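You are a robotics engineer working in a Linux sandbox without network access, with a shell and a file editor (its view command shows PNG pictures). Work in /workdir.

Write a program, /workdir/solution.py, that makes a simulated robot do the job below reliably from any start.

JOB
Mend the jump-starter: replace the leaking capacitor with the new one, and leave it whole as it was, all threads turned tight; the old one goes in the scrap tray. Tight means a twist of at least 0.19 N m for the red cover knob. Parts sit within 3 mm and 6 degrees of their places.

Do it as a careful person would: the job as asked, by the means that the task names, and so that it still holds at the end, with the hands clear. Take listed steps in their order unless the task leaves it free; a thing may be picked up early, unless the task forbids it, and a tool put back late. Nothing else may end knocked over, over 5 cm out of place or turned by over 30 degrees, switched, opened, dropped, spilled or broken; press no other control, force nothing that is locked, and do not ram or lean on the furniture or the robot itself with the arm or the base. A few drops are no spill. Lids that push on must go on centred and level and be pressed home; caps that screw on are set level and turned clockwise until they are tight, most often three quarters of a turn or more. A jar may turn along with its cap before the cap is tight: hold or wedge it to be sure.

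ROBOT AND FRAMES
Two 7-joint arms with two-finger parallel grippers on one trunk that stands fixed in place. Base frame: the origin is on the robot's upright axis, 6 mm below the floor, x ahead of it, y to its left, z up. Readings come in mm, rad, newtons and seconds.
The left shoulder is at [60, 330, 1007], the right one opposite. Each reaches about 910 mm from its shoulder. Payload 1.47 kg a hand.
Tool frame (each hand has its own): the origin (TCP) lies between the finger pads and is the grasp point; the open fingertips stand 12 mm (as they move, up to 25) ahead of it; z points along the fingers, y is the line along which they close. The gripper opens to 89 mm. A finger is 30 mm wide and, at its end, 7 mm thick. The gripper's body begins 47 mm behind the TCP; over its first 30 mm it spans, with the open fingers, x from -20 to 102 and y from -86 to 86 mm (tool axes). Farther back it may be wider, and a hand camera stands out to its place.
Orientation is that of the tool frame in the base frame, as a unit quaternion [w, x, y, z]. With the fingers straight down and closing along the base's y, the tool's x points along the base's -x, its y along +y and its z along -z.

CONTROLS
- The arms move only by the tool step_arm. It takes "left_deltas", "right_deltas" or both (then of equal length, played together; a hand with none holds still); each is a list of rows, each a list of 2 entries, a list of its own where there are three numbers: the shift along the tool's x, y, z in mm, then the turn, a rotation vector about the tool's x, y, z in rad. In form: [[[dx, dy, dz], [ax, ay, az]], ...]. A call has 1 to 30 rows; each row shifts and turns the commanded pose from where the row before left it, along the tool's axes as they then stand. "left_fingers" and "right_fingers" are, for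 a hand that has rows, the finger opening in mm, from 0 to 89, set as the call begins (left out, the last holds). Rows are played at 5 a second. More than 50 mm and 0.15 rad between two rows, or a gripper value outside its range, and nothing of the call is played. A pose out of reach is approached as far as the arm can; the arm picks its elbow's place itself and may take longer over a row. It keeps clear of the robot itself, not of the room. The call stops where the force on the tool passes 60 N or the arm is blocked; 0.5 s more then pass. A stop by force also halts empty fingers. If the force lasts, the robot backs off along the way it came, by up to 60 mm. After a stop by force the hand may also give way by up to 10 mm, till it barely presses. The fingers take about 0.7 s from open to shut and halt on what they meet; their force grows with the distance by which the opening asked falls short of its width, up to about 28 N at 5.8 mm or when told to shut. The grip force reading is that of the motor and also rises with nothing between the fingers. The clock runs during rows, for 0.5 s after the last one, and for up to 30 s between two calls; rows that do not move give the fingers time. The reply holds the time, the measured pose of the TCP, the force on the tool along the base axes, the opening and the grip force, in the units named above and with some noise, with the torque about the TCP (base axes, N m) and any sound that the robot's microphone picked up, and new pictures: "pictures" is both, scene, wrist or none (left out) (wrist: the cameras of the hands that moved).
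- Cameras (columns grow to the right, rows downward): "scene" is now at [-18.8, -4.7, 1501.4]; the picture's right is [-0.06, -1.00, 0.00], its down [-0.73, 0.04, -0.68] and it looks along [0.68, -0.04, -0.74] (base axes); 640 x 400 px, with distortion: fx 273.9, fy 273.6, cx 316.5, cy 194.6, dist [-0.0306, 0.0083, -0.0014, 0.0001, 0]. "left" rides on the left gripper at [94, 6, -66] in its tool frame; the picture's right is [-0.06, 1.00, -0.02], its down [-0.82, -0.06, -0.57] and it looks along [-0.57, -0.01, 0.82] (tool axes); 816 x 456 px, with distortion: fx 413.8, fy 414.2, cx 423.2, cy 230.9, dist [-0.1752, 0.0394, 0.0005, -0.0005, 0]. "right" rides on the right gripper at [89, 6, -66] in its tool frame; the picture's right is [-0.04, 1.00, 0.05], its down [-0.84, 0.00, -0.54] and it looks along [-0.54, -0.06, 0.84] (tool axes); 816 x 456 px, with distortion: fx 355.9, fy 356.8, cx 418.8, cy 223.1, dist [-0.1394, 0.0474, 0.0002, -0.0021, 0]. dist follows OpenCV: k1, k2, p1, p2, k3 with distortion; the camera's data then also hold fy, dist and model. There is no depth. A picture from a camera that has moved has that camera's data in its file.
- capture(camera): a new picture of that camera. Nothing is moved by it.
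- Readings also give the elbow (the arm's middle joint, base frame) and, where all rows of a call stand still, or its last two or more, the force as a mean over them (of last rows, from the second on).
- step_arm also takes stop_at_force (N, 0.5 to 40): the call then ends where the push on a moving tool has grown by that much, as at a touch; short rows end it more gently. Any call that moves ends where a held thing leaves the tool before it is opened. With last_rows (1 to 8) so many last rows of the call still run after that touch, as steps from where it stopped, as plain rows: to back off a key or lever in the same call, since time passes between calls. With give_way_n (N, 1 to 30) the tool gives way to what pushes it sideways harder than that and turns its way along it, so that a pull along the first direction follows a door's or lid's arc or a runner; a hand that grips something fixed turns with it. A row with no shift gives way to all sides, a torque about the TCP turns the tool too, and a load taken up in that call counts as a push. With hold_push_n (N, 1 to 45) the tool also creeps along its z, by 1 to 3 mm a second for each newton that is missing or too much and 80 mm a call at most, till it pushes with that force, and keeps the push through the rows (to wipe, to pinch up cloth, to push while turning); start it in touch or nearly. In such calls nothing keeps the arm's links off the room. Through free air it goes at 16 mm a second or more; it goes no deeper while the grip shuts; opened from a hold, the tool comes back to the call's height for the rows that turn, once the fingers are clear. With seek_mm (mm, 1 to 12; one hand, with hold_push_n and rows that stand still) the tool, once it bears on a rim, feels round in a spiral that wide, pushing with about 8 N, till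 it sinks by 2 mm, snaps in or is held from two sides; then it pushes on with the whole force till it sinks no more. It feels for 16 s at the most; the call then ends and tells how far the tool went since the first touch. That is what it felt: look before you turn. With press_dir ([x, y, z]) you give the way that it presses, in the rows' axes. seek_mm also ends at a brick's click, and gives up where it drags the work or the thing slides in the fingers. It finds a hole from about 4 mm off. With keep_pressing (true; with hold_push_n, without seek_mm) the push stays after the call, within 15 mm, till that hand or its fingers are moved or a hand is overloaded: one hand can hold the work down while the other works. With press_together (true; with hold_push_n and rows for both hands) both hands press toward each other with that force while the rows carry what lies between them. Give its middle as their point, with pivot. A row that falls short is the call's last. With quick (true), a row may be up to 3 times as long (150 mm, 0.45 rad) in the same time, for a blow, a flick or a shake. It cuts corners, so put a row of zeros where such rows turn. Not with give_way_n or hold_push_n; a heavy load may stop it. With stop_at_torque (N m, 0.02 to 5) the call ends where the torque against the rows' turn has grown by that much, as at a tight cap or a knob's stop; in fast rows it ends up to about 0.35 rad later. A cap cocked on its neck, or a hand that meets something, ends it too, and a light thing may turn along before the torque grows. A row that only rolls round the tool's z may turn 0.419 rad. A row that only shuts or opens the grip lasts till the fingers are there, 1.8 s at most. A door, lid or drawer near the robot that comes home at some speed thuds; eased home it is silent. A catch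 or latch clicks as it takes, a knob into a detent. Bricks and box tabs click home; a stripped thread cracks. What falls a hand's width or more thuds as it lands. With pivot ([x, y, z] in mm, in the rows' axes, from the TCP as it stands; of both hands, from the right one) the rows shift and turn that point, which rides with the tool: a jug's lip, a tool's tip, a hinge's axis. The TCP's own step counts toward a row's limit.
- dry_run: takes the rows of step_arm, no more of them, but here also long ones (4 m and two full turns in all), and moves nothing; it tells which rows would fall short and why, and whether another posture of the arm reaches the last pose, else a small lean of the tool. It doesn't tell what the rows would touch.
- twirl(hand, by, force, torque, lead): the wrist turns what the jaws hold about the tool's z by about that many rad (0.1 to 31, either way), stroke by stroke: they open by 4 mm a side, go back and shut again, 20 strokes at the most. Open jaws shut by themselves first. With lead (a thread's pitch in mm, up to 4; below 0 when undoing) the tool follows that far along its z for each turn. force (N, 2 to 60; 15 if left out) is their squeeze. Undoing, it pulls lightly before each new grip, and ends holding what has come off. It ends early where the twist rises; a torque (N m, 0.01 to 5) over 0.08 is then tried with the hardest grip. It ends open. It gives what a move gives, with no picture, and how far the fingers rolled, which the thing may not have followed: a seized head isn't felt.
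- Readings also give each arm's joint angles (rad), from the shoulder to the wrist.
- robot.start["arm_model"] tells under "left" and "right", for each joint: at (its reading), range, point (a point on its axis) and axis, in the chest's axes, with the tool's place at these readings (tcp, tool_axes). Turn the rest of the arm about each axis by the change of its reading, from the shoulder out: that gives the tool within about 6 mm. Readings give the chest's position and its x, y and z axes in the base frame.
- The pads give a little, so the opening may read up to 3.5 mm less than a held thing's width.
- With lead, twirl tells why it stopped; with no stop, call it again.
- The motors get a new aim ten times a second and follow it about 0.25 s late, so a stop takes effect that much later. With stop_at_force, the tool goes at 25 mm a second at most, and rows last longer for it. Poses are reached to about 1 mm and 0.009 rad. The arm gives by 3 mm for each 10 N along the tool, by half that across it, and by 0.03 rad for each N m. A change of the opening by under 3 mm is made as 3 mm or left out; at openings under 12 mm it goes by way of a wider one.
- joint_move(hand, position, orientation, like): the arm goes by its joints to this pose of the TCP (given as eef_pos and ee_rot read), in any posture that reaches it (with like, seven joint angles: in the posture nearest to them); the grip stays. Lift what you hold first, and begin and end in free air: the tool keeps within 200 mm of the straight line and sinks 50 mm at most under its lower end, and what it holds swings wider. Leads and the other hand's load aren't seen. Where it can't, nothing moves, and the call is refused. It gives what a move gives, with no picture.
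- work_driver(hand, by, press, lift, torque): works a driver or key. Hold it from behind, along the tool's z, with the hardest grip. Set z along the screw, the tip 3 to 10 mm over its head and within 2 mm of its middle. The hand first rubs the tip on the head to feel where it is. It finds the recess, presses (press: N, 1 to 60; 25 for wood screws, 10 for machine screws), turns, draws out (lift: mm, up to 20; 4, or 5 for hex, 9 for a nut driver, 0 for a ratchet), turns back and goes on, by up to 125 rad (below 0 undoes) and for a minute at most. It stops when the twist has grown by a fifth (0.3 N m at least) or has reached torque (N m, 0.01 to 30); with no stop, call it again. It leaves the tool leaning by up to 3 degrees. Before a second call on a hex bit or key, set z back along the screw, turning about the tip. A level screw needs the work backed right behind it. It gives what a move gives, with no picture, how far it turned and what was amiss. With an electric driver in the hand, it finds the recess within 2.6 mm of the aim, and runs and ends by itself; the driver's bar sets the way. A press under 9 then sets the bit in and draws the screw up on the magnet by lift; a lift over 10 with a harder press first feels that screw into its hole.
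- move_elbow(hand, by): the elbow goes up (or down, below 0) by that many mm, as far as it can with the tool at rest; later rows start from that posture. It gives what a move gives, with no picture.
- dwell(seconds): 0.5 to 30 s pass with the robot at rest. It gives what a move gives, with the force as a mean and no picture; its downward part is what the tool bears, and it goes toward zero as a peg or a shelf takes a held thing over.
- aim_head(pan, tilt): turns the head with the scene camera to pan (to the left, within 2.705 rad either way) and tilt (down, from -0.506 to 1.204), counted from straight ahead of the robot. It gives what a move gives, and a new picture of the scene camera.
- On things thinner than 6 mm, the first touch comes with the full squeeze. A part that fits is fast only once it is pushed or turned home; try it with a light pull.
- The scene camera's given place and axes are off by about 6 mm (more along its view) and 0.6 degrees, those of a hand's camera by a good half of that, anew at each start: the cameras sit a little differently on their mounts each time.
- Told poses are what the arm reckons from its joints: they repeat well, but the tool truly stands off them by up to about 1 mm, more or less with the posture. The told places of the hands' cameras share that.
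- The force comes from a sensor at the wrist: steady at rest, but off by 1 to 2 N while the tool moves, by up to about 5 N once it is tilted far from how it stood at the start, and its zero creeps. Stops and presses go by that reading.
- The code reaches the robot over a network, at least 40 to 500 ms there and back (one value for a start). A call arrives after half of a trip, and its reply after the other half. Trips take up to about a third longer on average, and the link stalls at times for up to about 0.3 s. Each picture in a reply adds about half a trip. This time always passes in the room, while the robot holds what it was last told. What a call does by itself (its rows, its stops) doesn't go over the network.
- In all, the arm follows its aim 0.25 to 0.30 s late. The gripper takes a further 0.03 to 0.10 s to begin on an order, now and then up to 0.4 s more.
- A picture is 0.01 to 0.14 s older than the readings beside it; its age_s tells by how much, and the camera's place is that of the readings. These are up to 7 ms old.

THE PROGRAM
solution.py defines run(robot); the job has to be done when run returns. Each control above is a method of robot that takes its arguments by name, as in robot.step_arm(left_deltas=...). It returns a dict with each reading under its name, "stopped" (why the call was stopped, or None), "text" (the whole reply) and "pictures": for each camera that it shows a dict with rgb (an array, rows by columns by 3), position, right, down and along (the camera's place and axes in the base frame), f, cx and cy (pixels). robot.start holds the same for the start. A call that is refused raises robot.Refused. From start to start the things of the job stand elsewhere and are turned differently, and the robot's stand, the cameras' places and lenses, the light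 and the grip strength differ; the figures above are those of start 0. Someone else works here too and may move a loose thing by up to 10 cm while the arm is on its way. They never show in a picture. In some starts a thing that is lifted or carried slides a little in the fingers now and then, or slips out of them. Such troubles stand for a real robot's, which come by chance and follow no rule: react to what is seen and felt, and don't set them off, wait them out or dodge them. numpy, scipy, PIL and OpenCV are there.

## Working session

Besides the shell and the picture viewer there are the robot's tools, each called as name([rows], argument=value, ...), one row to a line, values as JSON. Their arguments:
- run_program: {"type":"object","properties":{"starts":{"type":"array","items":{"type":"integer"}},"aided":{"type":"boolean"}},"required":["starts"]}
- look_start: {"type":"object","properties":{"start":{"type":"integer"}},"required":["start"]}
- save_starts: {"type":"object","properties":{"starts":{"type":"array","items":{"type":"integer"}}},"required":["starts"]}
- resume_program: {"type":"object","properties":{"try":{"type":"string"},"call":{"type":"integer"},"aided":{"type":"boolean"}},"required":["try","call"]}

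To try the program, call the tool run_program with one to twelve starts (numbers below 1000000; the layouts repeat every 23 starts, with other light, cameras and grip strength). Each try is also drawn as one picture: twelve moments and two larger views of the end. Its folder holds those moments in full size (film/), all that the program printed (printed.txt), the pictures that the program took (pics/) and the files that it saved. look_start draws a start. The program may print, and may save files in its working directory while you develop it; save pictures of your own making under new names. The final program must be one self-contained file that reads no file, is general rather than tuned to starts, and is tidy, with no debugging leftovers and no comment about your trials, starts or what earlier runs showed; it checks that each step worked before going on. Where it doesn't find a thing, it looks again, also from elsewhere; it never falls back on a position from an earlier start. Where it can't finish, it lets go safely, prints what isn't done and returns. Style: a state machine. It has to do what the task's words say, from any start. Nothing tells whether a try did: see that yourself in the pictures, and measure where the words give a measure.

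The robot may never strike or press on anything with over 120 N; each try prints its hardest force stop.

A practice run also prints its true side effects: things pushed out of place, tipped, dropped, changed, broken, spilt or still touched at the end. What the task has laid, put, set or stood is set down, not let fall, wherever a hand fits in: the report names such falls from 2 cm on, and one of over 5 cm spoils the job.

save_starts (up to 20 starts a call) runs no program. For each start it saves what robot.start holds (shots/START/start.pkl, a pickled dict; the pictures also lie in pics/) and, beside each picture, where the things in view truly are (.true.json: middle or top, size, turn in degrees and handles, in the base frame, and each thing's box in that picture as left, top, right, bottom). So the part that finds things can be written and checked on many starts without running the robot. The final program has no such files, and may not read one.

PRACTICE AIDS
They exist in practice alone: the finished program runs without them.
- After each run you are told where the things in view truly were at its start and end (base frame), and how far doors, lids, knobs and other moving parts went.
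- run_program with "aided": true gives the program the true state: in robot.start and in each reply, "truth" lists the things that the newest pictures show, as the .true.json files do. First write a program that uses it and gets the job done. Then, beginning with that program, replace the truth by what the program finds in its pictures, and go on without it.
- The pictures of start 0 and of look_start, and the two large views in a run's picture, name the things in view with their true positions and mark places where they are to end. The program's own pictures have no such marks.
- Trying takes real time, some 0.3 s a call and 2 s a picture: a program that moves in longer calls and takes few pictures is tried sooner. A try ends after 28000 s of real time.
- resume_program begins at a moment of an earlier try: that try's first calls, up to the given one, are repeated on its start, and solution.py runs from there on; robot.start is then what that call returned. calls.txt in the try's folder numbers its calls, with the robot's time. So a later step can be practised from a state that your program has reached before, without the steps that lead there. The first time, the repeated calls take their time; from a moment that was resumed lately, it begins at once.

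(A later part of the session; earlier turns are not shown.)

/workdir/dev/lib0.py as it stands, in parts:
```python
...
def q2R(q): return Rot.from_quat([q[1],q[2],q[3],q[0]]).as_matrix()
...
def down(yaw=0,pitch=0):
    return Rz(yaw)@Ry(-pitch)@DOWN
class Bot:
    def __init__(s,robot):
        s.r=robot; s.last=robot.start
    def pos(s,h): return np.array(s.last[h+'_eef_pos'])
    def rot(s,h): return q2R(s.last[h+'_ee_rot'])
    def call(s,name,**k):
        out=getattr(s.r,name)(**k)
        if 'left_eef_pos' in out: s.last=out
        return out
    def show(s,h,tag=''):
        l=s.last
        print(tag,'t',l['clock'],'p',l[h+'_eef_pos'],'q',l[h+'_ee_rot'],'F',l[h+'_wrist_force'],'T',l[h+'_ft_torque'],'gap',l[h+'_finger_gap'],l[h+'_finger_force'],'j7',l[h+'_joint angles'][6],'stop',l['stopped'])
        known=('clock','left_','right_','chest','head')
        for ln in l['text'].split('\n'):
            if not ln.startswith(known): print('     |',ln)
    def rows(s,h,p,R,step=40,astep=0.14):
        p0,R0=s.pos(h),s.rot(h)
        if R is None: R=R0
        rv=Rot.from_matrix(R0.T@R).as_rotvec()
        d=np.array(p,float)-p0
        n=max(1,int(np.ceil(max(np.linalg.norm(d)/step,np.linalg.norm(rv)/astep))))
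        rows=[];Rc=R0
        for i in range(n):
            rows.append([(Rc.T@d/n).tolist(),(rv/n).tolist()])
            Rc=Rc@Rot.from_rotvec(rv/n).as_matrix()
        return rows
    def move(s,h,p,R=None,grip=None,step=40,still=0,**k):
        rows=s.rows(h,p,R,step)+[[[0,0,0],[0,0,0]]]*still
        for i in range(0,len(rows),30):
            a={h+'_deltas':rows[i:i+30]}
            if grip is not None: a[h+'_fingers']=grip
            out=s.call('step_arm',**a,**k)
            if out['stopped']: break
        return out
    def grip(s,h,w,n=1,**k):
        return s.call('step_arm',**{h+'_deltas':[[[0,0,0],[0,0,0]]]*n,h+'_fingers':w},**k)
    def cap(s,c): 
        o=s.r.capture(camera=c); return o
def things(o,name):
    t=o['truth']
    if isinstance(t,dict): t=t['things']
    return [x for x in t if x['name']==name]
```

View /tmp/m.png

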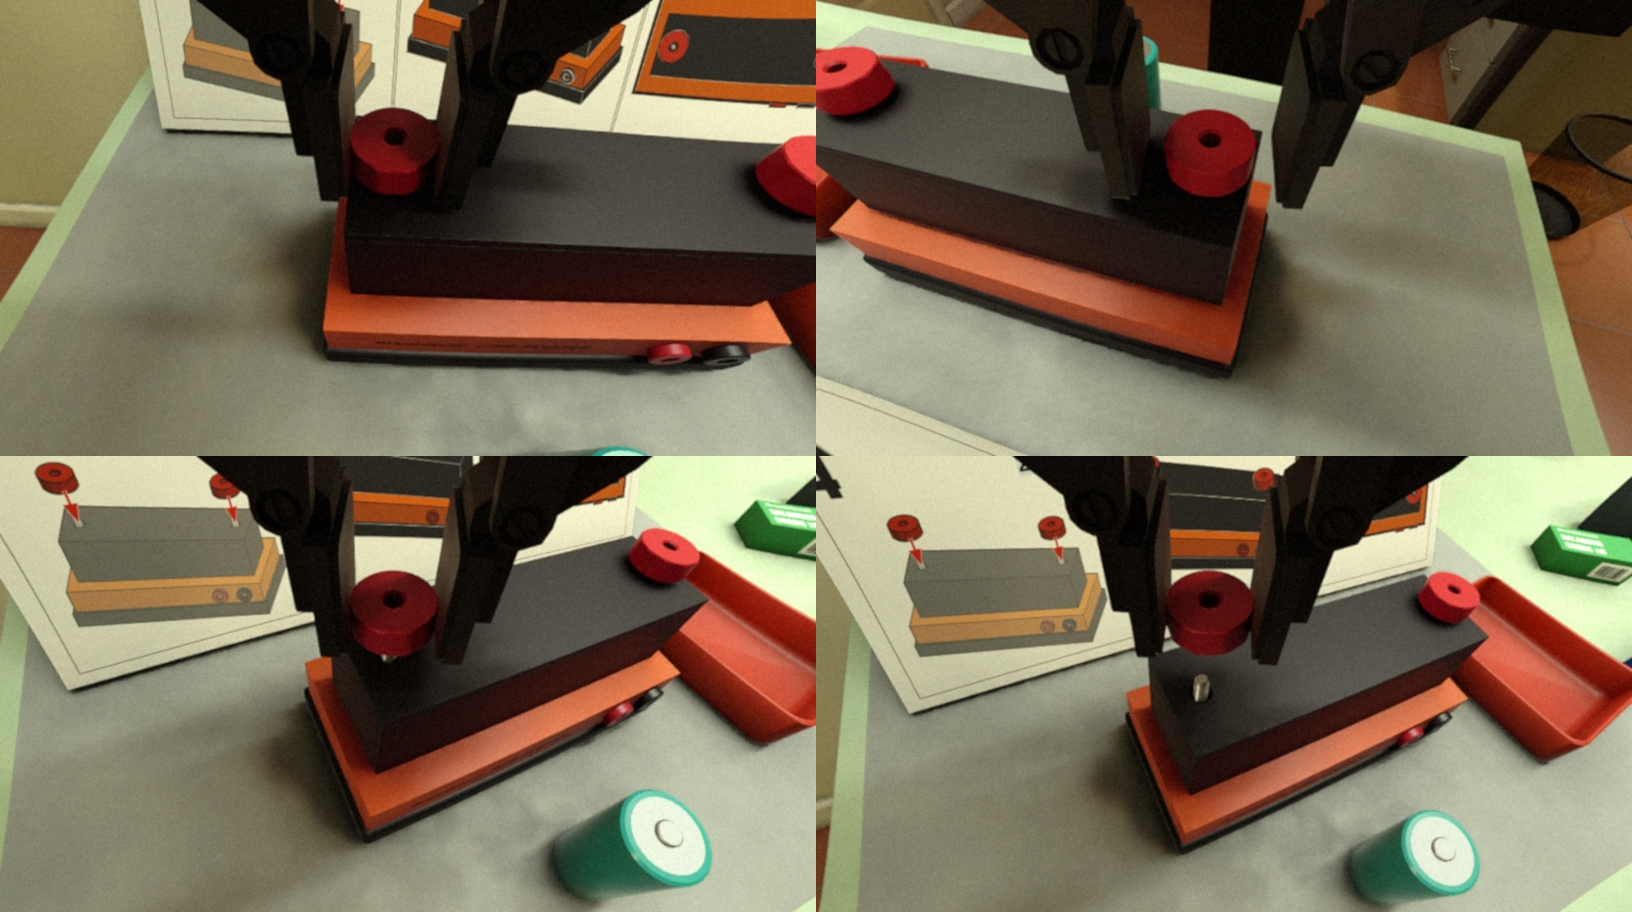

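View /workdir/runs/004_start2/film.png

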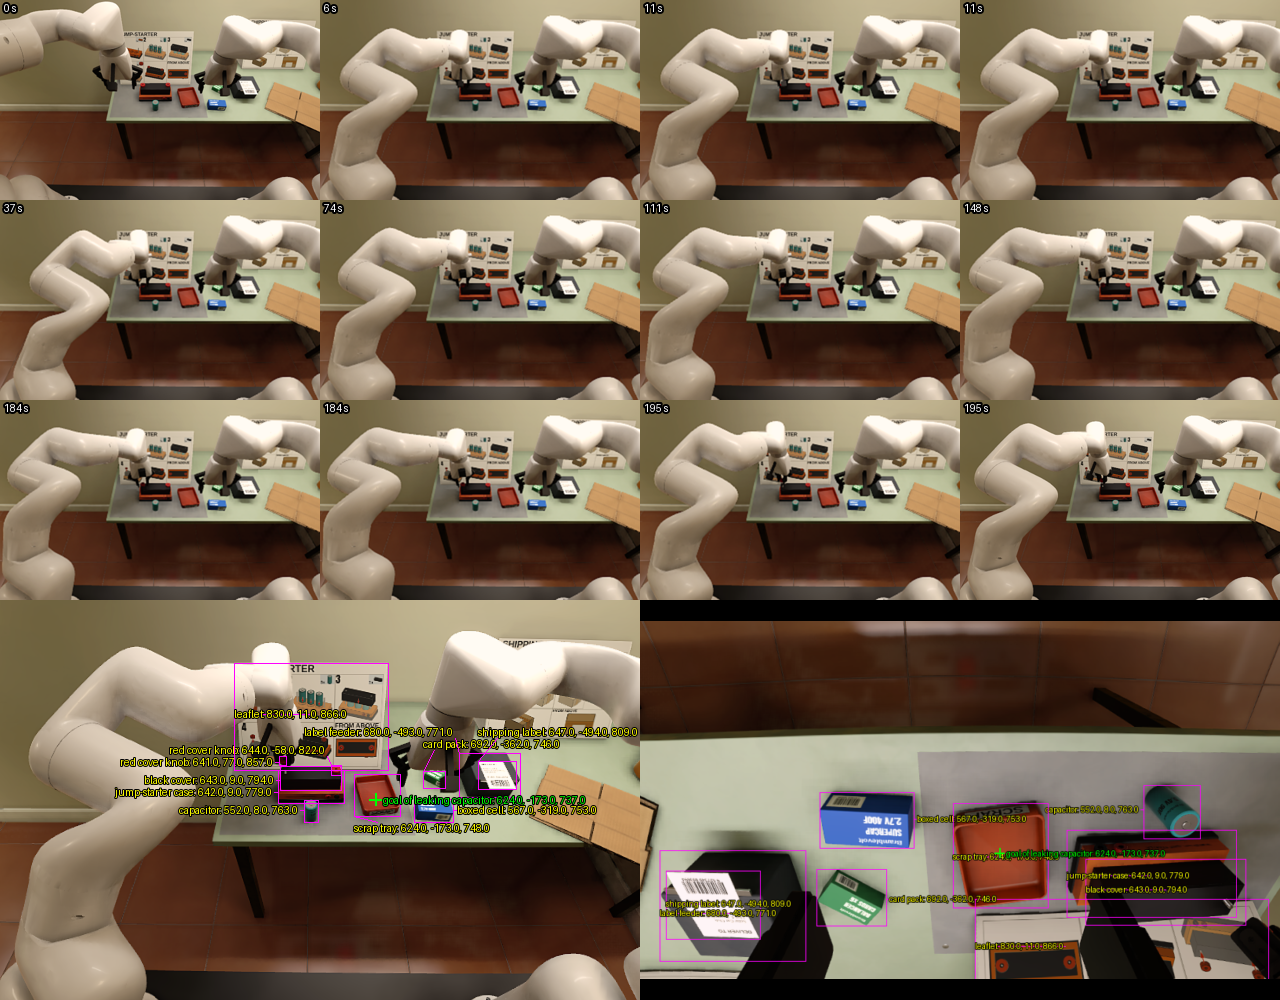

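```bash
cd /workdir; cat >> dev/lib0.py <<'E'
def tr(b,h='scene',keys=('knob','cover','case','capac')):
    o=b.cap(h)
    for t in o['truth']:
        if any(k in t['name'] for k in keys): print('       T',t['name'],t['centre'],t['yaw'],t['tilt'],t['foot_top_z'],{k:v for k,v in t.items() if k not in('name','centre','yaw','tilt','foot_top_z','size')} or '')
    return o
E
sed -i "s/if not ln.startswith(known)/if not ln.startswith(known) and 'joints allow' not in ln/" dev/lib0.py
cat > dev/e3.py <<'E'
def run(robot):
    b=Bot(robot)
    cv=things(robot.start,'black cover')[0]
    c=np.array(cv['centre']); z0=cv['foot_top_z'][1]
    h='left'
    b.move(h,[c[0],c[1],z0+70],down(0),grip=70); b.show(h,'go')
    def st(d,r=(0,0,0),n=1,**k):
        b.call('step_arm',left_deltas=[[list(d),list(r)]]*n,**k); b.show(h,str(d)+str(r)+str(n))
    for i in range(3): st((0,0,0))
    st((0,0,0),n=10)
    for ax in range(3):
        for s in (0.3,0.3,0.3,0.3,-0.3,-0.3,-0.3,-0.3,10,-10):
            d=[0,0,0]; d[ax]=s; st(d)
    st((0,0,0),(0,0,-0.4),4)
    st((0,0,0),(0,0,0.4),4)
    st((0,0,0),(0,0,0.4),2)
    print(b.last['left_joint angles'])
    st((0,0,0),(0,0,-0.4),2)
    try: st((0,0,0.06),(0,0,-0.4),2); st((0,0,-0.06),(0,0,0.4),2)
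    except robot.Refused as e: print(e)
    b.move(h,[c[0],c[1],z0+70],down(0),grip=70); b.show(h,'go')
    b.move(h,[c[0],c[1],z0-8],down(np.radians(1)),step=15); b.show(h,'go')
    b.grip(h,0); b.show(h); tr(b,h)
    for i in range(8): st((0,0,-1.5)); 
    tr(b,h)
    st((0,0,2),n=6); tr(b,h)
    for i in range(8): st((-1.5,0,0)); 
    tr(b,h)
    b.grip(h,70); b.show(h)
    b.move(h,[c[0],c[1],z0+70],down(0)); b.show(h,'go'); tr(b,h)
E
cat dev/lib0.py dev/e3.py > solution.py
```

```text
(no output)
```

run_program(starts=[2], aided=true)

```text
start 2: the program ran to its end; ended at 69 s after 68 calls; force stops 1, the hardest at 69 N; side effects: none; picture: runs/005_start2/film.png
truly, at the start (base frame, mm): capacitor middle [552.0, 8.0, 763.0], turned -42.0 degrees; black cover middle [643.0, 9.0, 794.0], turned -89.0 degrees; red cover knob middle [641.0, 76.0, 822.0], turned -89.0 degrees; red cover knob middle [644.0, -58.0, 822.0], turned -89.0 degrees; jump scrap top [624.0, -173.0, 737.0], turned -81.0 degrees; boxed cell middle [567.0, -319.0, 753.0], turned -93.0 degrees; scrap tray middle [624.0, -173.0, 748.0], turned -81.0 degrees; card pack middle [692.0, -362.0, 746.0], turned -128.0 degrees; jump-starter case middle [642.0, 9.0, 779.0], turned -89.0 degrees; shipping label middle [647.0, -494.0, 809.0], turned -90.0 degrees; label feeder middle [680.0, -493.0, 771.0], turned -90.0 degrees
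truly, at the end (base frame, mm): capacitor middle [552.0, 8.0, 763.0], turned -42.0 degrees; black cover middle [643.0, 9.0, 794.0], turned -89.0 degrees; red cover knob middle [641.0, 76.0, 822.0], turned -89.0 degrees; red cover knob middle [644.0, -58.0, 822.0], turned -89.0 degrees; jump scrap top [624.0, -173.0, 737.0], turned -81.0 degrees; jump-starter case middle [642.0, 9.0, 779.0], turned -89.0 degrees; leaflet middle [830.0, 11.0, 866.0], turned -90.0 degrees; scrap tray middle [624.0, -173.0, 748.0], turned -81.0 degrees; boxed cell middle [567.0, -319.0, 753.0], turned -93.0 degrees; card pack middle [692.0, -362.0, 746.0], turned -128.0 degrees; shipping label middle [647.0, -494.0, 809.0], turned -90.0 degrees; label feeder middle [680.0, -493.0, 771.0], turned -90.0 degrees
7 stop None
     | stops so far: 1, the hardest at 69 N
(-1.5, 0, 0)(0, 0, 0)1 t 60.5 p [653.2, 10.5, 839.5] q [0.004, -0.015, 1.0, -0.002] F [-1.7, 0.3, 2.7] T [-0.01, 0.06, 0.0] gap 0.0 22.6 j7 -2.262 stop None
     | stops so far: 1, the hardest at 69 N
(-1.5, 0, 0)(0, 0, 0)1 t 61.4 p [654.3, 10.5, 839.6] q [0.004, -0.014, 1.0, -0.002] F [-1.9, 0.2, 3.2] T [0.0, 0.09, -0.01] gap 0.0 22.0 j7 -2.267 stop None
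     | stops so far: 1, the hardest at 69 N
(-1.5, 0, 0)(0, 0, 0)1 t 62.3 p [655.9, 11.1, 839.6] q [0.005, -0.015, 1.0, -0.002] F [-1.6, -0.5, 2.9] T [0.0, 0.08, 0.01] gap 0.0 22.4 j7 -2.271 stop None
     | stops so far: 1, the hardest at 69 N
(-1.5, 0, 0)(0, 0, 0)1 t 63.2 p [657.2, 10.8, 839.6] q [0.004, -0.015, 1.0, -0.002] F [-2.0, 0.1, 3.4] T [0.04, 0.09, 0.0] gap 0.0 22.0 j7 -2.274 stop None
     | stops so far: 1, the hardest at 69 N
(-1.5, 0, 0)(0, 0, 0)1 t 64.1 p [658.6, 10.5, 839.7] q [0.005, -0.015, 1.0, -0.002] F [-2.0, 0.1, 3.8] T [0.03, 0.11, -0.01] gap 0.0 22.0 j7 -2.278 stop None
     | stops so far: 1, the hardest at 69 N
(-1.5, 0, 0)(0, 0, 0)1 t 65.0 p [660.2, 11.2, 839.7] q [0.005, -0.015, 1.0, -0.002] F [-1.4, -0.6, 3.2] T [0.01, 0.12, 0.01] gap 0.0 21.7 j7 -2.281 stop None
     | stops so far: 1, the hardest at 69 N
(-1.5, 0, 0)(0, 0, 0)1 t 65.8 p [662.0, 11.0, 839.7] q [0.005, -0.015, 1.0, -0.002] F [-1.7, -0.4, 2.9] T [0.05, 0.07, -0.01] gap 0.0 21.7 j7 -2.286 stop None
     | stops so far: 1, the hardest at 69 N
       T capacitor [552.0, 8.0, 763.0] -42.0 0 [734.0, 793.0] 
       T black cover [643.0, 9.0, 794.0] -89.0 0 [773.0, 815.0] 
       T red cover knob [641.0, 76.0, 822.0] -89.0 0 [815.0, 829.0] 
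       T red cover knob [644.0, -58.0, 822.0] -89.0 0 [815.0, 829.0] 
       T jump-starter case [642.0, 9.0, 779.0] -89.0 0 [734.0, 825.0] 
 t 67.6 p [662.3, 11.3, 838.3] q [0.004, -0.016, 1.0, -0.002] F [0.0, -0.2, -0.3] T [0.03, 0.01, 0.01] gap 70.0 0.0 j7 -2.285 stop None
     | stops so far: 1, the hardest at 69 N
go t 68.7 p [642.7, 9.5, 885.0] q [0.002, 0.001, 1.0, 0.001] F [0.2, -0.2, -0.6] T [0.04, 0.02, 0.0] gap 70.0 0.0 j7 -2.297 stop None
     | stops so far: 1, the hardest at 69 N
       T capacitor [552.0, 8.0, 763.0] -42.0 0 [734.0, 793.0] 
       T black cover [643.0, 9.0, 794.0] -89.0 0 [773.0, 815.0] 
       T red cover knob [641.0, 76.0, 822.0] -89.0 0 [815.0, 829.0] 
       T red cover knob [644.0, -58.0, 822.0] -89.0 0 [815.0, 829.0] 
       T jump-starter case [642.0, 9.0, 779.0] -89.0 0 [734.0, 825.0]
```

```bash
cd /workdir; head -64 runs/005_start2/printed.txt | cut -c1-150
```

```text
go t 2.0 p [643.4, 8.5, 886.3] q [0.001, -0.001, 1.0, 0.001] F [0.1, -0.2, 0.2] T [0.01, 0.01, -0.01] gap 70.0 0.0 j7 -2.726 stop None
(0, 0, 0)(0, 0, 0)1 t 2.9 p [642.4, 9.0, 885.2] q [0.001, 0.0, 1.0, 0.001] F [0.1, -0.2, -0.1] T [0.02, 0.02, 0.0] gap 70.0 0.2 j7 -2.728 stop None
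(0, 0, 0)(0, 0, 0)1 t 3.8 p [642.5, 9.1, 885.3] q [0.001, 0.0, 1.0, 0.001] F [0.0, -0.1, -0.1] T [0.0, 0.0, -0.01] gap 70.0 0.1 j7 -2.728 stop None
(0, 0, 0)(0, 0, 0)1 t 4.7 p [642.4, 9.1, 885.3] q [0.001, 0.0, 1.0, 0.001] F [0.0, -0.2, 0.0] T [0.03, 0.0, 0.01] gap 70.0 0.1 j7 -2.728 stop None
(0, 0, 0)(0, 0, 0)10 t 7.4 p [642.4, 9.1, 885.3] q [0.001, 0.0, 1.0, 0.001] F [0.2, -0.2, -0.1] T [0.04, 0.03, 0.0] gap 70.0 0.0 j7 -2.728 stop None
[0.3, 0, 0](0, 0, 0)1 t 8.3 p [642.4, 9.1, 885.3] q [0.001, 0.0, 1.0, 0.001] F [0.1, -0.1, 0.0] T [0.01, 0.01, 0.0] gap 70.0 0.0 j7 -2.728 stop None
[0.3, 0, 0](0, 0, 0)1 t 9.2 p [642.4, 9.1, 885.3] q [0.001, 0.0, 1.0, 0.001] F [0.2, -0.3, -0.1] T [0.04, 0.03, 0.01] gap 70.0 0.0 j7 -2.728 stop None
[0.3, 0, 0](0, 0, 0)1 t 10.1 p [642.4, 9.1, 885.3] q [0.001, 0.0, 1.0, 0.001] F [0.3, 0.0, -0.1] T [0.0, 0.04, 0.0] gap 70.0 0.1 j7 -2.728 stop None
[0.3, 0, 0](0, 0, 0)1 t 11.0 p [641.3, 9.1, 885.3] q [0.001, 0.0, 1.0, 0.001] F [-0.1, 0.0, -0.1] T [0.01, -0.01, 0.0] gap 70.0 0.1 j7 -2.728 stop Non
[-0.3, 0, 0](0, 0, 0)1 t 11.9 p [641.3, 9.3, 885.0] q [0.001, 0.0, 1.0, 0.001] F [-0.1, -0.1, -0.1] T [0.01, -0.02, 0.0] gap 70.0 0.1 j7 -2.728 stop N
[-0.3, 0, 0](0, 0, 0)1 t 12.8 p [642.6, 9.2, 885.0] q [0.001, -0.001, 1.0, 0.001] F [-0.1, -0.2, -0.1] T [0.01, -0.01, 0.0] gap 70.0 0.0 j7 -2.728 sto
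[-0.3, 0, 0](0, 0, 0)1 t 13.7 p [642.5, 9.1, 885.3] q [0.001, 0.0, 1.0, 0.001] F [0.0, -0.1, -0.1] T [0.01, 0.0, 0.0] gap 70.0 0.2 j7 -2.728 stop None
[-0.3, 0, 0](0, 0, 0)1 t 14.6 p [642.5, 9.1, 885.2] q [0.001, 0.0, 1.0, 0.001] F [-0.1, -0.2, 0.0] T [0.02, -0.02, 0.0] gap 70.0 0.0 j7 -2.728 stop No
[10, 0, 0](0, 0, 0)1 t 15.7 p [632.0, 8.7, 885.4] q [0.001, 0.0, 1.0, 0.001] F [0.0, -0.1, 0.0] T [0.01, 0.0, 0.0] gap 70.0 0.0 j7 -2.735 stop None
[-10, 0, 0](0, 0, 0)1 t 16.7 p [642.5, 9.1, 885.0] q [0.001, 0.0, 1.0, 0.001] F [-0.2, 0.0, 0.0] T [0.0, -0.03, 0.01] gap 70.0 0.0 j7 -2.738 stop None
[0, 0.3, 0](0, 0, 0)1 t 17.6 p [642.6, 9.2, 885.3] q [0.001, 0.0, 1.0, 0.001] F [-0.1, -0.1, 0.0] T [0.02, -0.02, 0.0] gap 70.0 0.1 j7 -2.738 stop Non
[0, 0.3, 0](0, 0, 0)1 t 18.5 p [642.6, 9.2, 885.3] q [0.001, 0.0, 1.0, 0.001] F [0.0, -0.1, 0.0] T [0.01, 0.0, 0.0] gap 70.0 0.1 j7 -2.738 stop None
[0, 0.3, 0](0, 0, 0)1 t 19.4 p [642.6, 9.2, 885.3] q [0.001, 0.0, 1.0, 0.001] F [0.0, -0.2, 0.1] T [0.02, 0.0, -0.01] gap 70.0 0.0 j7 -2.738 stop None
[0, 0.3, 0](0, 0, 0)1 t 20.3 p [642.6, 10.5, 885.3] q [0.001, 0.0, 1.0, 0.001] F [0.1, 0.1, 0.0] T [-0.02, 0.01, 0.0] gap 70.0 0.0 j7 -2.74 stop None
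[0, -0.3, 0](0, 0, 0)1 t 21.1 p [642.6, 10.4, 885.3] q [0.001, 0.0, 1.0, 0.001] F [0.0, 0.0, 0.1] T [-0.01, 0.01, 0.0] gap 70.0 0.0 j7 -2.74 stop None
[0, -0.3, 0](0, 0, 0)1 t 22.0 p [642.7, 9.3, 885.3] q [0.001, 0.0, 1.0, 0.001] F [0.0, -0.1, 0.0] T [0.01, 0.0, 0.0] gap 70.0 0.1 j7 -2.738 stop None
[0, -0.3, 0](0, 0, 0)1 t 22.9 p [642.8, 9.4, 885.4] q [0.001, 0.0, 1.0, 0.001] F [0.0, 0.0, 0.1] T [0.0, 0.0, -0.01] gap 70.0 0.0 j7 -2.738 stop None
[0, -0.3, 0](0, 0, 0)1 t 23.8 p [642.8, 9.4, 885.4] q [0.001, 0.0, 1.0, 0.001] F [0.2, 0.0, 0.1] T [0.0, 0.03, 0.01] gap 70.0 0.1 j7 -2.738 stop None
[0, 10, 0](0, 0, 0)1 t 24.7 p [642.1, 18.5, 885.1] q [0.001, 0.0, 1.0, 0.0] F [-0.1, -0.2, -0.1] T [0.03, -0.01, 0.0] gap 70.0 0.0 j7 -2.752 stop None
[0, -10, 0](0, 0, 0)1 t 25.5 p [642.9, 8.9, 885.0] q [0.001, 0.0, 1.0, 0.001] F [0.1, 0.0, -0.1] T [0.01, 0.01, 0.01] gap 70.0 0.0 j7 -2.737 stop None
[0, 0, 0.3](0, 0, 0)1 t 26.4 p [642.8, 8.9, 885.4] q [0.001, 0.0, 1.0, 0.001] F [0.0, 0.0, -0.1] T [0.0, 0.0, 0.0] gap 70.0 0.0 j7 -2.737 stop None
[0, 0, 0.3](0, 0, 0)1 t 27.3 p [642.8, 8.9, 885.4] q [0.001, 0.0, 1.0, 0.001] F [0.0, 0.0, -0.2] T [0.01, 0.01, 0.0] gap 70.0 0.1 j7 -2.737 stop None
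[0, 0, 0.3](0, 0, 0)1 t 28.2 p [642.7, 9.0, 884.1] q [0.001, 0.0, 1.0, 0.001] F [-0.1, -0.2, 0.0] T [0.02, -0.01, -0.01] gap 70.0 0.0 j7 -2.737 stop N
[0, 0, 0.3](0, 0, 0)1 t 29.1 p [642.8, 8.9, 884.4] q [0.001, 0.0, 1.0, 0.001] F [-0.1, -0.1, 0.0] T [0.01, -0.01, 0.0] gap 70.0 0.0 j7 -2.737 stop Non
[0, 0, -0.3](0, 0, 0)1 t 29.9 p [642.8, 9.0, 884.4] q [0.001, 0.0, 1.0, 0.001] F [-0.2, 0.0, 0.1] T [0.0, -0.02, 0.0] gap 70.0 0.1 j7 -2.737 stop None
[0, 0, -0.3](0, 0, 0)1 t 30.8 p [642.8, 9.0, 884.4] q [0.001, 0.0, 1.0, 0.001] F [-0.1, -0.1, 0.1] T [0.01, -0.01, 0.0] gap 70.0 0.1 j7 -2.737 stop No
[0, 0, -0.3](0, 0, 0)1 t 31.7 p [642.7, 9.0, 885.5] q [0.001, 0.0, 1.0, 0.001] F [0.0, -0.1, -0.1] T [0.02, -0.01, 0.0] gap 70.0 0.1 j7 -2.737 stop No
[0, 0, -0.3](0, 0, 0)1 t 32.6 p [642.7, 8.9, 885.5] q [0.001, 0.0, 1.0, 0.001] F [-0.2, -0.1, 0.1] T [0.02, -0.02, 0.0] gap 70.0 0.0 j7 -2.737 stop No
[0, 0, 10](0, 0, 0)1 t 33.5 p [643.2, 8.9, 875.5] q [0.001, 0.0, 1.0, 0.001] F [0.1, -0.3, 0.2] T [0.04, 0.01, 0.0] gap 70.0 0.0 j7 -2.737 stop None
[0, 0, -10](0, 0, 0)1 t 34.4 p [642.8, 9.1, 885.8] q [0.001, -0.001, 1.0, 0.001] F [0.1, 0.0, -0.2] T [0.0, 0.01, 0.0] gap 70.0 0.1 j7 -2.733 stop Non
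(0, 0, 0)(0, 0, -0.4)4 t 35.9 p [642.6, 8.6, 885.1] q [0.001, 0.719, -0.695, 0.002] F [0.1, 0.0, 0.0] T [0.0, 0.0, 0.0] gap 70.0 0.0 j7 -1.241 stop No
(0, 0, 0)(0, 0, 0.4)4 t 37.4 p [642.5, 8.1, 885.3] q [0.0, 0.002, 1.0, 0.001] F [-0.1, -0.4, 0.0] T [0.05, -0.01, 0.0] gap 70.0 0.0 j7 -2.742 stop Non
(0, 0, 0)(0, 0, 0.4)2 t 39.7 p [642.8, 7.8, 885.0] q [0.0, 0.388, 0.922, 0.001] F [0.2, 0.0, 0.0] T [-0.01, 0.03, 0.0] gap 70.0 0.0 j7 -3.058 stop Non
[-0.042, 1.049, 1.08, 1.108, -0.885, 1.429, -3.058]
(0, 0, 0)(0, 0, -0.4)2 t 40.9 p [641.9, 7.5, 885.1] q [0.0, -0.002, 1.0, 0.001] F [-0.2, -0.2, 0.2] T [0.02, -0.03, 0.01] gap 70.0 0.0 j7 -2.29 stop N
(0, 0, 0.06)(0, 0, -0.4)2 t 42.8 p [642.6, 9.0, 884.8] q [0.0, -0.391, 0.92, 0.001] F [-0.2, -0.4, 0.1] T [0.06, -0.02, 0.0] gap 70.0 0.0 j7 -1.522 st
(0, 0, -0.06)(0, 0, 0.4)2 t 43.9 p [643.2, 9.7, 885.3] q [0.001, 0.002, 1.0, 0.001] F [0.3, -0.1, -0.2] T [0.0, 0.03, 0.0] gap 70.0 0.1 j7 -2.3 stop N
go t 44.7 p [643.1, 8.1, 885.1] q [0.001, -0.001, 1.0, 0.001] F [0.1, -0.1, 0.0] T [0.01, 0.01, -0.01] gap 70.0 0.1 j7 -2.297 stop None
go t 47.1 p [643.1, 6.5, 832.0] q [0.004, -0.012, 1.0, 0.004] F [-11.0, 6.5, 34.9] T [0.79, 0.34, 0.0] gap 74.1 16.9 j7 -2.236 stop None
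 t 48.2 p [645.1, 6.8, 835.3] q [0.005, -0.011, 1.0, 0.0] F [-9.2, 6.9, 35.9] T [0.51, 0.6, 0.03] gap 64.3 19.2 j7 -2.243 stop None
       T capacitor [552.0, 8.0, 763.0] -42.0 0 [734.0, 793.0] 
       T black cover [643.0, 9.0, 794.0] -89.0 0 [773.0, 815.0] 
       T red cover knob [641.0, 76.0, 822.0] -89.0 0 [815.0, 829.0] 
       T red cover knob [644.0, -58.0, 822.0] -89.0 0 [815.0, 829.0] 
       T jump-starter case [642.0, 9.0, 779.0] -89.0 0 [734.0, 825.0] 
(0, 0, -1.5)(0, 0, 0)1 t 50.2 p [650.4, 11.1, 839.7] q [0.005, -0.015, 1.0, -0.002] F [0.1, 0.3, 0.9] T [0.03, 0.07, 0.0] gap 0.0 22.6 j7 -2.253 stop 
     | stops so far: 1, the hardest at 69 N
     | stopped in row 1 (left hand): the force on the tool passed its limit at 69 N (the readings are from after the stop); the commanded pose is now 
(0, 0, -1.5)(0, 0, 0)1 t 51.1 p [650.1, 10.8, 840.4] q [0.005, -0.015, 1.0, -0.002] F [0.3, -0.1, -0.2] T [0.01, 0.05, 0.0] gap 0.0 16.2 j7 -2.251 sto
     | stops so far: 1, the hardest at 69 N
(0, 0, -1.5)(0, 0, 0)1 t 52.0 p [650.0, 11.1, 843.1] q [0.005, -0.015, 1.0, -0.002] F [0.0, 0.0, -0.5] T [-0.01, 0.0, 0.0] gap 0.0 16.5 j7 -2.253 stop
     | stops so far: 1, the hardest at 69 N
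(0, 0, -1.5)(0, 0, 0)1 t 52.8 p [649.9, 10.9, 844.0] q [0.005, -0.015, 1.0, -0.002] F [-0.1, 0.1, -0.4] T [-0.02, -0.01, 0.0] gap 0.0 15.9 j7 -2.253 s
     | stops so far: 1, the hardest at 69 N
(0, 0, -1.5)(0, 0, 0)1 t 53.7 p [649.8, 11.2, 845.8] q [0.005, -0.015, 1.0, -0.002] F [-0.1, -0.1, -0.2] T [0.0, -0.01, 0.0] gap 0.0 15.6 j7 -2.255 st
     | stops so far: 1, the hardest at 69 N
(0, 0, -1.5)(0, 0, 0)1 t 54.6 p [650.0, 11.0, 846.9] q [0.005, -0.015, 1.0, -0.002] F [0.0, -0.1, -0.1] T [0.01, 0.0, -0.01] gap 0.0 16.0 j7 -2.255 st
     | stops so far: 1, the hardest at 69 N
(0, 0, -1.5)(0, 0, 0)1 t 55.5 p [649.9, 11.2, 848.8] q [0.005, -0.015, 1.0, -0.002] F [0.1, -0.3, 0.0] T [0.04, 0.02, -0.01] gap 0.0 16.1 j7 -2.257 st
```

```bash
cd /workdir; grep "commanded" runs/005_start2/printed.txt; python3 - <<'E'
import re
s=open('dev/lib0.py').read()
a=s.index('class Bot'); e=s.index('def things')
new='''class Bot:
    def __init__(s,robot):
        s.r=robot; s.last=robot.start
        if 'left_eef_pos' not in s.last: s.last=robot.dwell(seconds=0.5)
        s.cmd={}
        for h in('left','right'): s.sync(h)
    def sync(s,h): s.cmd[h]=(s.pos(h),s.rot(h))
    def pos(s,h): return np.array(s.last[h+'_eef_pos'])
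    def rot(s,h): return q2R(s.last[h+'_ee_rot'])
    def F(s,h): return np.array(s.last[h+'_wrist_force'])
    def call(s,name,**k):
        out=getattr(s.r,name)(**k)
        if 'left_eef_pos' in out: s.last=out
        return out
    def show(s,h,tag=''):
        l=s.last; R=s.rot(h); p,Rc=s.cmd[h]
        yaw=np.degrees(np.arctan2(-R[1,0],-R[0,0]))
        print(tag,'t',l['clock'],'p',l[h+'_eef_pos'],'yaw %.1f'%yaw,'err',np.round(s.pos(h)-p,1),np.round(np.degrees(Rot.from_matrix(R@Rc.T).as_rotvec()),1),'F',l[h+'_wrist_force'],'T',l[h+'_ft_torque'],'gap',l[h+'_finger_gap'],l[h+'_finger_force'],'j7',l[h+'_joint angles'][6],l['stopped'] or '')
        known=('clock','left_','right_','chest','head','stops so far')
        for ln in l['text'].split('\\n'):
            if not ln.startswith(known) and 'joints allow' not in ln: print('     |',ln)
    def rows(s,h,p,R,step=40,astep=0.14):
        p0,R0=s.cmd[h]
        if R is None: R=R0
        rv=Rot.from_matrix(R0.T@R).as_rotvec()
        d=np.array(p,float)-p0
        n=max(1,int(np.ceil(max(np.linalg.norm(d)/step,np.linalg.norm(rv)/astep))))
        rows=[];Rc=R0
        for i in range(n):
            rows.append([(Rc.T@d/n).tolist(),(rv/n).tolist()])
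            Rc=Rc@Rot.from_rotvec(rv/n).as_matrix()
        return rows
    def play(s,h,rows,grip=None,**k):
        for i in range(0,len(rows),30):
            a={h+'_deltas':rows[i:i+30]}
            if grip is not None: a[h+'_fingers']=grip
            out=s.call('step_arm',**a,**k)
            p,R=s.cmd[h]
            for d,r in rows[i:i+30]:
                p=p+R@np.array(d,float); R=R@Rot.from_rotvec(r).as_matrix()
            s.cmd[h]=(p,R)
            if out['stopped'] or 'hold_push_n' in k or 'give_way_n' in k:
                s.sync(h); break
        return out
    def move(s,h,p,R=None,grip=None,step=40,still=0,**k):
        return s.play(h,s.rows(h,p,R,step)+[[[0,0,0],[0,0,0]]]*still,grip,**k)
    def rel(s,h,d,**k): return s.move(h,s.cmd[h][0]+np.array(d,float),**k)
    def grip(s,h,w,n=1,**k):
        return s.play(h,[[[0,0,0],[0,0,0]]]*n,w,**k)
    def cap(s,c): 
        o=s.r.capture(camera=c); return o
'''
open('dev/lib0.py','w').write(s[:a]+new+s[e:])
E
cat > dev/e3.py <<'E'
def run(robot):
    b=Bot(robot)
    cv=things(robot.start,'black cover')[0]
    c=np.array(cv['centre']); z0=cv['foot_top_z'][1]
    h='left'
    b.move(h,[c[0],c[1],z0+70],down(np.radians(cv['yaw']+180)),grip=70,still=1); b.show(h,'go')
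    b.move(h,[c[0],c[1],z0-8],step=15,stop_at_force=6); b.show(h,'go')
    b.grip(h,0); b.show(h); tr(b,h,['case'])
    for i in range(8): b.rel(h,(0,0,1.5),still=2); b.show(h) 
    tr(b,h,['case'])
    b.rel(h,(0,0,-12),step=3,still=2); b.show(h) ;tr(b,h,['case'])
    for i in range(8): b.rel(h,(0,1.5,0),still=2); b.show(h) 
    tr(b,h,['case'])
    for i in range(4): b.play(h,[[[0,0,0],[0,0,0.03]]]+[[[0,0,0],[0,0,0]]]*2); b.show(h) 
    b.grip(h,70); b.show(h)
    b.move(h,[c[0],c[1],z0+70]); b.show(h,'go'); tr(b,h,['case'])
E
cat dev/lib0.py dev/e3.py > solution.py
```

```text
(0, 0, -1.5)(0, 0, 0)1 t 50.2 p [650.4, 11.1, 839.7] q [0.005, -0.015, 1.0, -0.002] F [0.1, 0.3, 0.9] T [0.03, 0.07, 0.0] gap 0.0 22.6 j7 -2.253 stop stopped in row 1 (left hand): the force on the tool passed its limit at 69 N (the readings are from after the stop); the commanded pose is now the measured one
     | stopped in row 1 (left hand): the force on the tool passed its limit at 69 N (the readings are from after the stop); the commanded pose is now the measured one
```

run_program(starts=[2], aided=true)

```text
start 2: the program ran to its end; ended at 40 s after 31 calls; force stops 0; side effects: none; picture: runs/006_start2/film.png
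truly, at the start (base frame, mm): capacitor middle [552.0, 8.0, 763.0], turned -42.0 degrees; black cover middle [643.0, 9.0, 794.0], turned -89.0 degrees; red cover knob middle [641.0, 76.0, 822.0], turned -89.0 degrees; red cover knob middle [644.0, -58.0, 822.0], turned -89.0 degrees; jump scrap top [624.0, -173.0, 737.0], turned -81.0 degrees; boxed cell middle [567.0, -319.0, 753.0], turned -93.0 degrees; scrap tray middle [624.0, -173.0, 748.0], turned -81.0 degrees; card pack middle [692.0, -362.0, 746.0], turned -128.0 degrees; jump-starter case middle [642.0, 9.0, 779.0], turned -89.0 degrees; shipping label middle [647.0, -494.0, 809.0], turned -90.0 degrees; label feeder middle [680.0, -493.0, 771.0], turned -90.0 degrees
truly, at the end (base frame, mm): capacitor middle [552.0, 8.0, 763.0], turned -42.0 degrees; black cover middle [643.0, 22.0, 794.0], turned -96.0 degrees; red cover knob middle [649.0, 88.0, 822.0], turned -96.0 degrees; red cover knob middle [636.0, -45.0, 822.0], turned -96.0 degrees; jump scrap top [624.0, -173.0, 737.0], turned -81.0 degrees; jump-starter case middle [642.0, 22.0, 779.0], turned -96.0 degrees; leaflet middle [830.0, 11.0, 866.0], turned -90.0 degrees; scrap tray middle [624.0, -173.0, 748.0], turned -81.0 degrees; boxed cell middle [567.0, -319.0, 753.0], turned -93.0 degrees; card pack middle [692.0, -362.0, 746.0], turned -128.0 degrees; shipping label middle [647.0, -494.0, 809.0], turned -90.0 degrees; label feeder middle [680.0, -493.0, 771.0], turned -90.0 degrees
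 [-0.01, 0.02, 0.01] gap 48.3 27.5 j7 -1.206 
       T jump-starter case [642.0, 11.0, 784.0] -89.0 0 [739.0, 830.0] 
 t 21.6 p [642.7, 10.0, 807.3] yaw 91.1 err [-0.3  1.   0.3] [ 0.1 -0.1  0.1] F [-0.2, 1.5, -10.8] T [-0.17, -0.13, 0.01] gap 48.3 27.8 j7 -1.206 
       T jump-starter case [642.0, 11.0, 779.0] -89.0 0 [734.0, 825.0] 
 t 23.2 p [642.8, 10.1, 807.3] yaw 91.1 err [-0.2 -0.4  0.3] [ 0.1 -0.1  0.1] F [-1.0, 0.9, -10.0] T [-0.3, -0.03, -0.07] gap 48.3 27.9 j7 -1.208 
 t 24.5 p [642.3, 11.5, 807.0] yaw 91.1 err [-0.7 -0.5  0. ] [ 0.  -0.2  0.1] F [-0.3, -2.0, -11.2] T [0.07, -0.2, -0.16] gap 48.3 27.7 j7 -1.21 
 t 25.8 p [643.4, 13.4, 807.4] yaw 91.1 err [ 0.4 -0.1  0.4] [ 0.  -0.2  0.1] F [0.3, -0.8, -13.0] T [-0.05, 0.0, 0.01] gap 48.3 27.6 j7 -1.215 
 t 27.1 p [643.1, 15.1, 807.3] yaw 91.1 err [0.1 0.1 0.3] [ 0.  -0.2  0.1] F [0.1, -1.3, -11.9] T [0.05, -0.1, -0.08] gap 48.3 27.5 j7 -1.216 
 t 28.3 p [642.9, 16.7, 807.2] yaw 91.1 err [-0.1  0.2  0.2] [ 0.  -0.2  0.1] F [-1.0, -0.2, -11.6] T [-0.25, -0.05, -0.07] gap 48.3 28.0 j7 -1.218 
 t 29.6 p [643.0, 18.2, 807.2] yaw 91.1 err [-0.   0.2  0.2] [0.  0.  0.1] F [-2.2, -0.2, -9.2] T [0.29, 0.03, 0.16] gap 48.3 27.4 j7 -1.222 
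 t 30.9 p [642.9, 19.8, 807.3] yaw 91.1 err [-0.1  0.3  0.3] [ 0.  -0.2  0.1] F [-1.0, 0.1, -11.4] T [-0.23, 0.0, -0.06] gap 48.3 28.0 j7 -1.223 
 t 32.2 p [642.9, 21.2, 807.2] yaw 91.1 err [-0.1  0.2  0.2] [ 0.  -0.2  0.1] F [-0.1, 0.1, -11.9] T [-0.13, 0.08, -0.03] gap 48.3 27.6 j7 -1.227 
       T jump-starter case [642.0, 22.0, 779.0] -89.0 0 [734.0, 825.0] 
 t 33.7 p [643.2, 21.5, 807.2] yaw 89.4 err [0.2 0.5 0.2] [0.  0.  0.1] F [0.1, 1.7, -11.4] T [-0.08, -0.1, 0.04] gap 48.3 27.8 j7 -1.253 
 t 35.0 p [643.1, 21.3, 807.3] yaw 87.4 err [0.1 0.3 0.3] [ 0.   0.  -0.2] F [-0.8, 1.3, -11.3] T [-0.13, -0.04, -0.01] gap 48.3 27.6 j7 -1.293 
 t 36.3 p [643.1, 21.2, 807.3] yaw 86.0 err [0.1 0.2 0.3] [-0.2  0.   0.2] F [-0.6, 2.6, -10.5] T [-0.1, -0.04, 0.02] gap 48.3 27.5 j7 -1.316 
 t 37.6 p [642.8, 20.9, 807.3] yaw 84.4 err [-0.2 -0.1  0.3] [-0.1 -0.1  0.3] F [-0.1, 0.2, -11.5] T [-0.18, -0.04, 0.01] gap 48.3 27.7 j7 -1.342 
 t 38.8 p [643.0, 20.8, 807.7] yaw 83.8 err [-0.  -0.2  0.7] [-0.2 -0.1 -0.3] F [0.0, 0.0, 0.0] T [0.0, 0.0, 0.0] gap 70.4 0.3 j7 -1.349 
go t 39.9 p [642.8, 10.1, 884.5] yaw 84.0 err [-0.2  1.1 -0.5] [-0.1 -0.1 -0.1] F [0.3, 0.0, -0.5] T [0.0, 0.05, 0.0] gap 70.4 0.1 j7 -1.302 
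       T jump-starter case [642.0, 22.0, 779.0] -96.0 0 [734.0, 825.0]
```

```bash
cd /workdir; head -14 runs/006_start2/printed.txt
```

```text
go t 3.4 p [643.2, 9.2, 885.0] yaw 91.1 err [0.2 0.2 0. ] [ 0.1 -0.1  0.1] F [-0.1, -0.4, 0.2] T [0.05, -0.01, 0.0] gap 70.0 0.0 j7 -1.194 
go t 7.2 p [643.0, 8.6, 806.2] yaw 91.1 err [-0.  -0.4 -0.8] [0.2 0.  0.1] F [0.0, 0.1, 0.1] T [-0.02, -0.01, 0.0] gap 70.0 0.0 j7 -1.208 
 t 9.0 p [643.2, 8.5, 807.3] yaw 91.1 err [ 0.2 -0.5  0.3] [ 0.1 -0.1  0.1] F [-1.4, -0.4, 1.0] T [0.14, -0.28, 0.07] gap 48.3 27.6 j7 -1.208 
       T jump-starter case [642.0, 9.0, 779.0] -89.0 0 [734.0, 825.0] 
 t 10.6 p [643.1, 8.5, 807.3] yaw 91.1 err [ 0.1 -0.5 -1.2] [ 0.1 -0.2  0.1] F [3.0, -1.3, -1.5] T [0.18, 0.15, 0.12] gap 48.3 28.0 j7 -1.208 
 t 11.8 p [642.8, 8.5, 807.3] yaw 91.1 err [-0.2 -0.5 -2.7] [ 0.1 -0.1  0.1] F [-0.2, -0.5, -4.1] T [-0.11, -0.23, 0.03] gap 48.3 27.5 j7 -1.206 
 t 13.1 p [642.4, 8.6, 807.2] yaw 91.1 err [-0.6 -0.4 -4.3] [ 0.1 -0.1  0.1] F [1.4, -1.2, -9.0] T [-0.02, 0.0, 0.04] gap 48.3 27.0 j7 -1.206 
 t 14.4 p [643.1, 9.3, 807.2] yaw 91.1 err [ 0.1  0.3 -5.8] [0.2 0.  0.1] F [-0.3, 0.0, -12.2] T [-0.02, -0.02, -0.01] gap 48.3 27.5 j7 -1.208 
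 t 15.7 p [642.7, 10.0, 808.0] yaw 91.2 err [-0.3  1.  -6.5] [0.2 0.2 0.2] F [0.0, -0.1, -12.7] T [-0.01, 0.0, 0.0] gap 48.3 27.5 j7 -1.208 
 t 17.0 p [642.2, 9.7, 809.5] yaw 91.1 err [-0.8  0.7 -6.5] [0.2 0.1 0.1] F [0.2, 0.0, -14.5] T [-0.03, 0.01, 0.0] gap 48.3 27.3 j7 -1.206 
 t 18.2 p [642.6, 9.4, 811.0] yaw 91.1 err [-0.4  0.4 -6.5] [0.2 0.1 0.1] F [0.1, -0.1, -14.5] T [-0.01, 0.01, 0.0] gap 48.3 27.7 j7 -1.206 
 t 19.5 p [643.2, 9.9, 812.6] yaw 91.1 err [ 0.2  0.9 -6.4] [0.2 0.1 0.1] F [0.2, -0.1, -14.6] T [-0.01, 0.02, 0.01] gap 48.3 27.5 j7 -1.206 
       T jump-starter case [642.0, 11.0, 784.0] -89.0 0 [739.0, 830.0] 
 t 21.6 p [642.7, 10.0, 807.3] yaw 91.1 err [-0.3  1.   0.3] [ 0.1 -0.1  0.1] F [-0.2, 1.5, -10.8] T [-0.17, -0.13, 0.01] gap 48.3 27.8 j7 -1.206 
```

```bash
cd /workdir; cat > dev/e4.py <<'E'
Z=[[0,0,0],[0,0,0]]
def run(robot):
    b=Bot(robot)
    ks=sorted(things(robot.start,'red cover knob'),key=lambda t:-t['centre'][1])
    k=np.array(ks[0]['centre']); z0=ks[0]['foot_top_z'][0]
    cv=things(robot.start,'black cover')[0]; c=np.array(cv['centre'])
    h='left'; yaw=np.radians(cv['yaw']+180)
    b.move(h,[k[0],k[1],z0+70],down(yaw),grip=42); b.show(h)
    b.move(h,[k[0],k[1],z0+27],step=15,still=1); b.show(h)
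    b.grip(h,0); b.grip(h,0,4); b.show(h)
    b.play(h,[[[0,0,0],[0,0,-0.01]]]*10,stop_at_torque=0.1); b.show(h,'undo')
    b.play(h,[[[0,0,0],[0,0,-0.2]]]*2+[Z]*3); b.show(h,'undo')
    for i in range(30):
        b.play(h,[[[0,0,0],[0,0,0.03]]]+[Z]*3); b.show(h)
    tr(b,h,['knob'])
    b.grip(h,42); b.show(h)
    b.rel(h,[0,0,40])
    b.move(h,[c[0],c[1],z0+70],down(yaw),grip=80,still=1); b.show(h,'go')
    b.move(h,[c[0],c[1],z0-12],step=20); b.show(h,'go')
    b.grip(h,0); b.show(h); tr(b,h,['case'])
    for i in range(8): b.rel(h,(-2,0,0),still=2); b.show(h) 
    b.grip(h,80); b.show(h); tr(b,h,['case'])
    b.rel(h,[0,0,80])
E
cat dev/lib0.py dev/e4.py > solution.py
```

```text
(no output)
```

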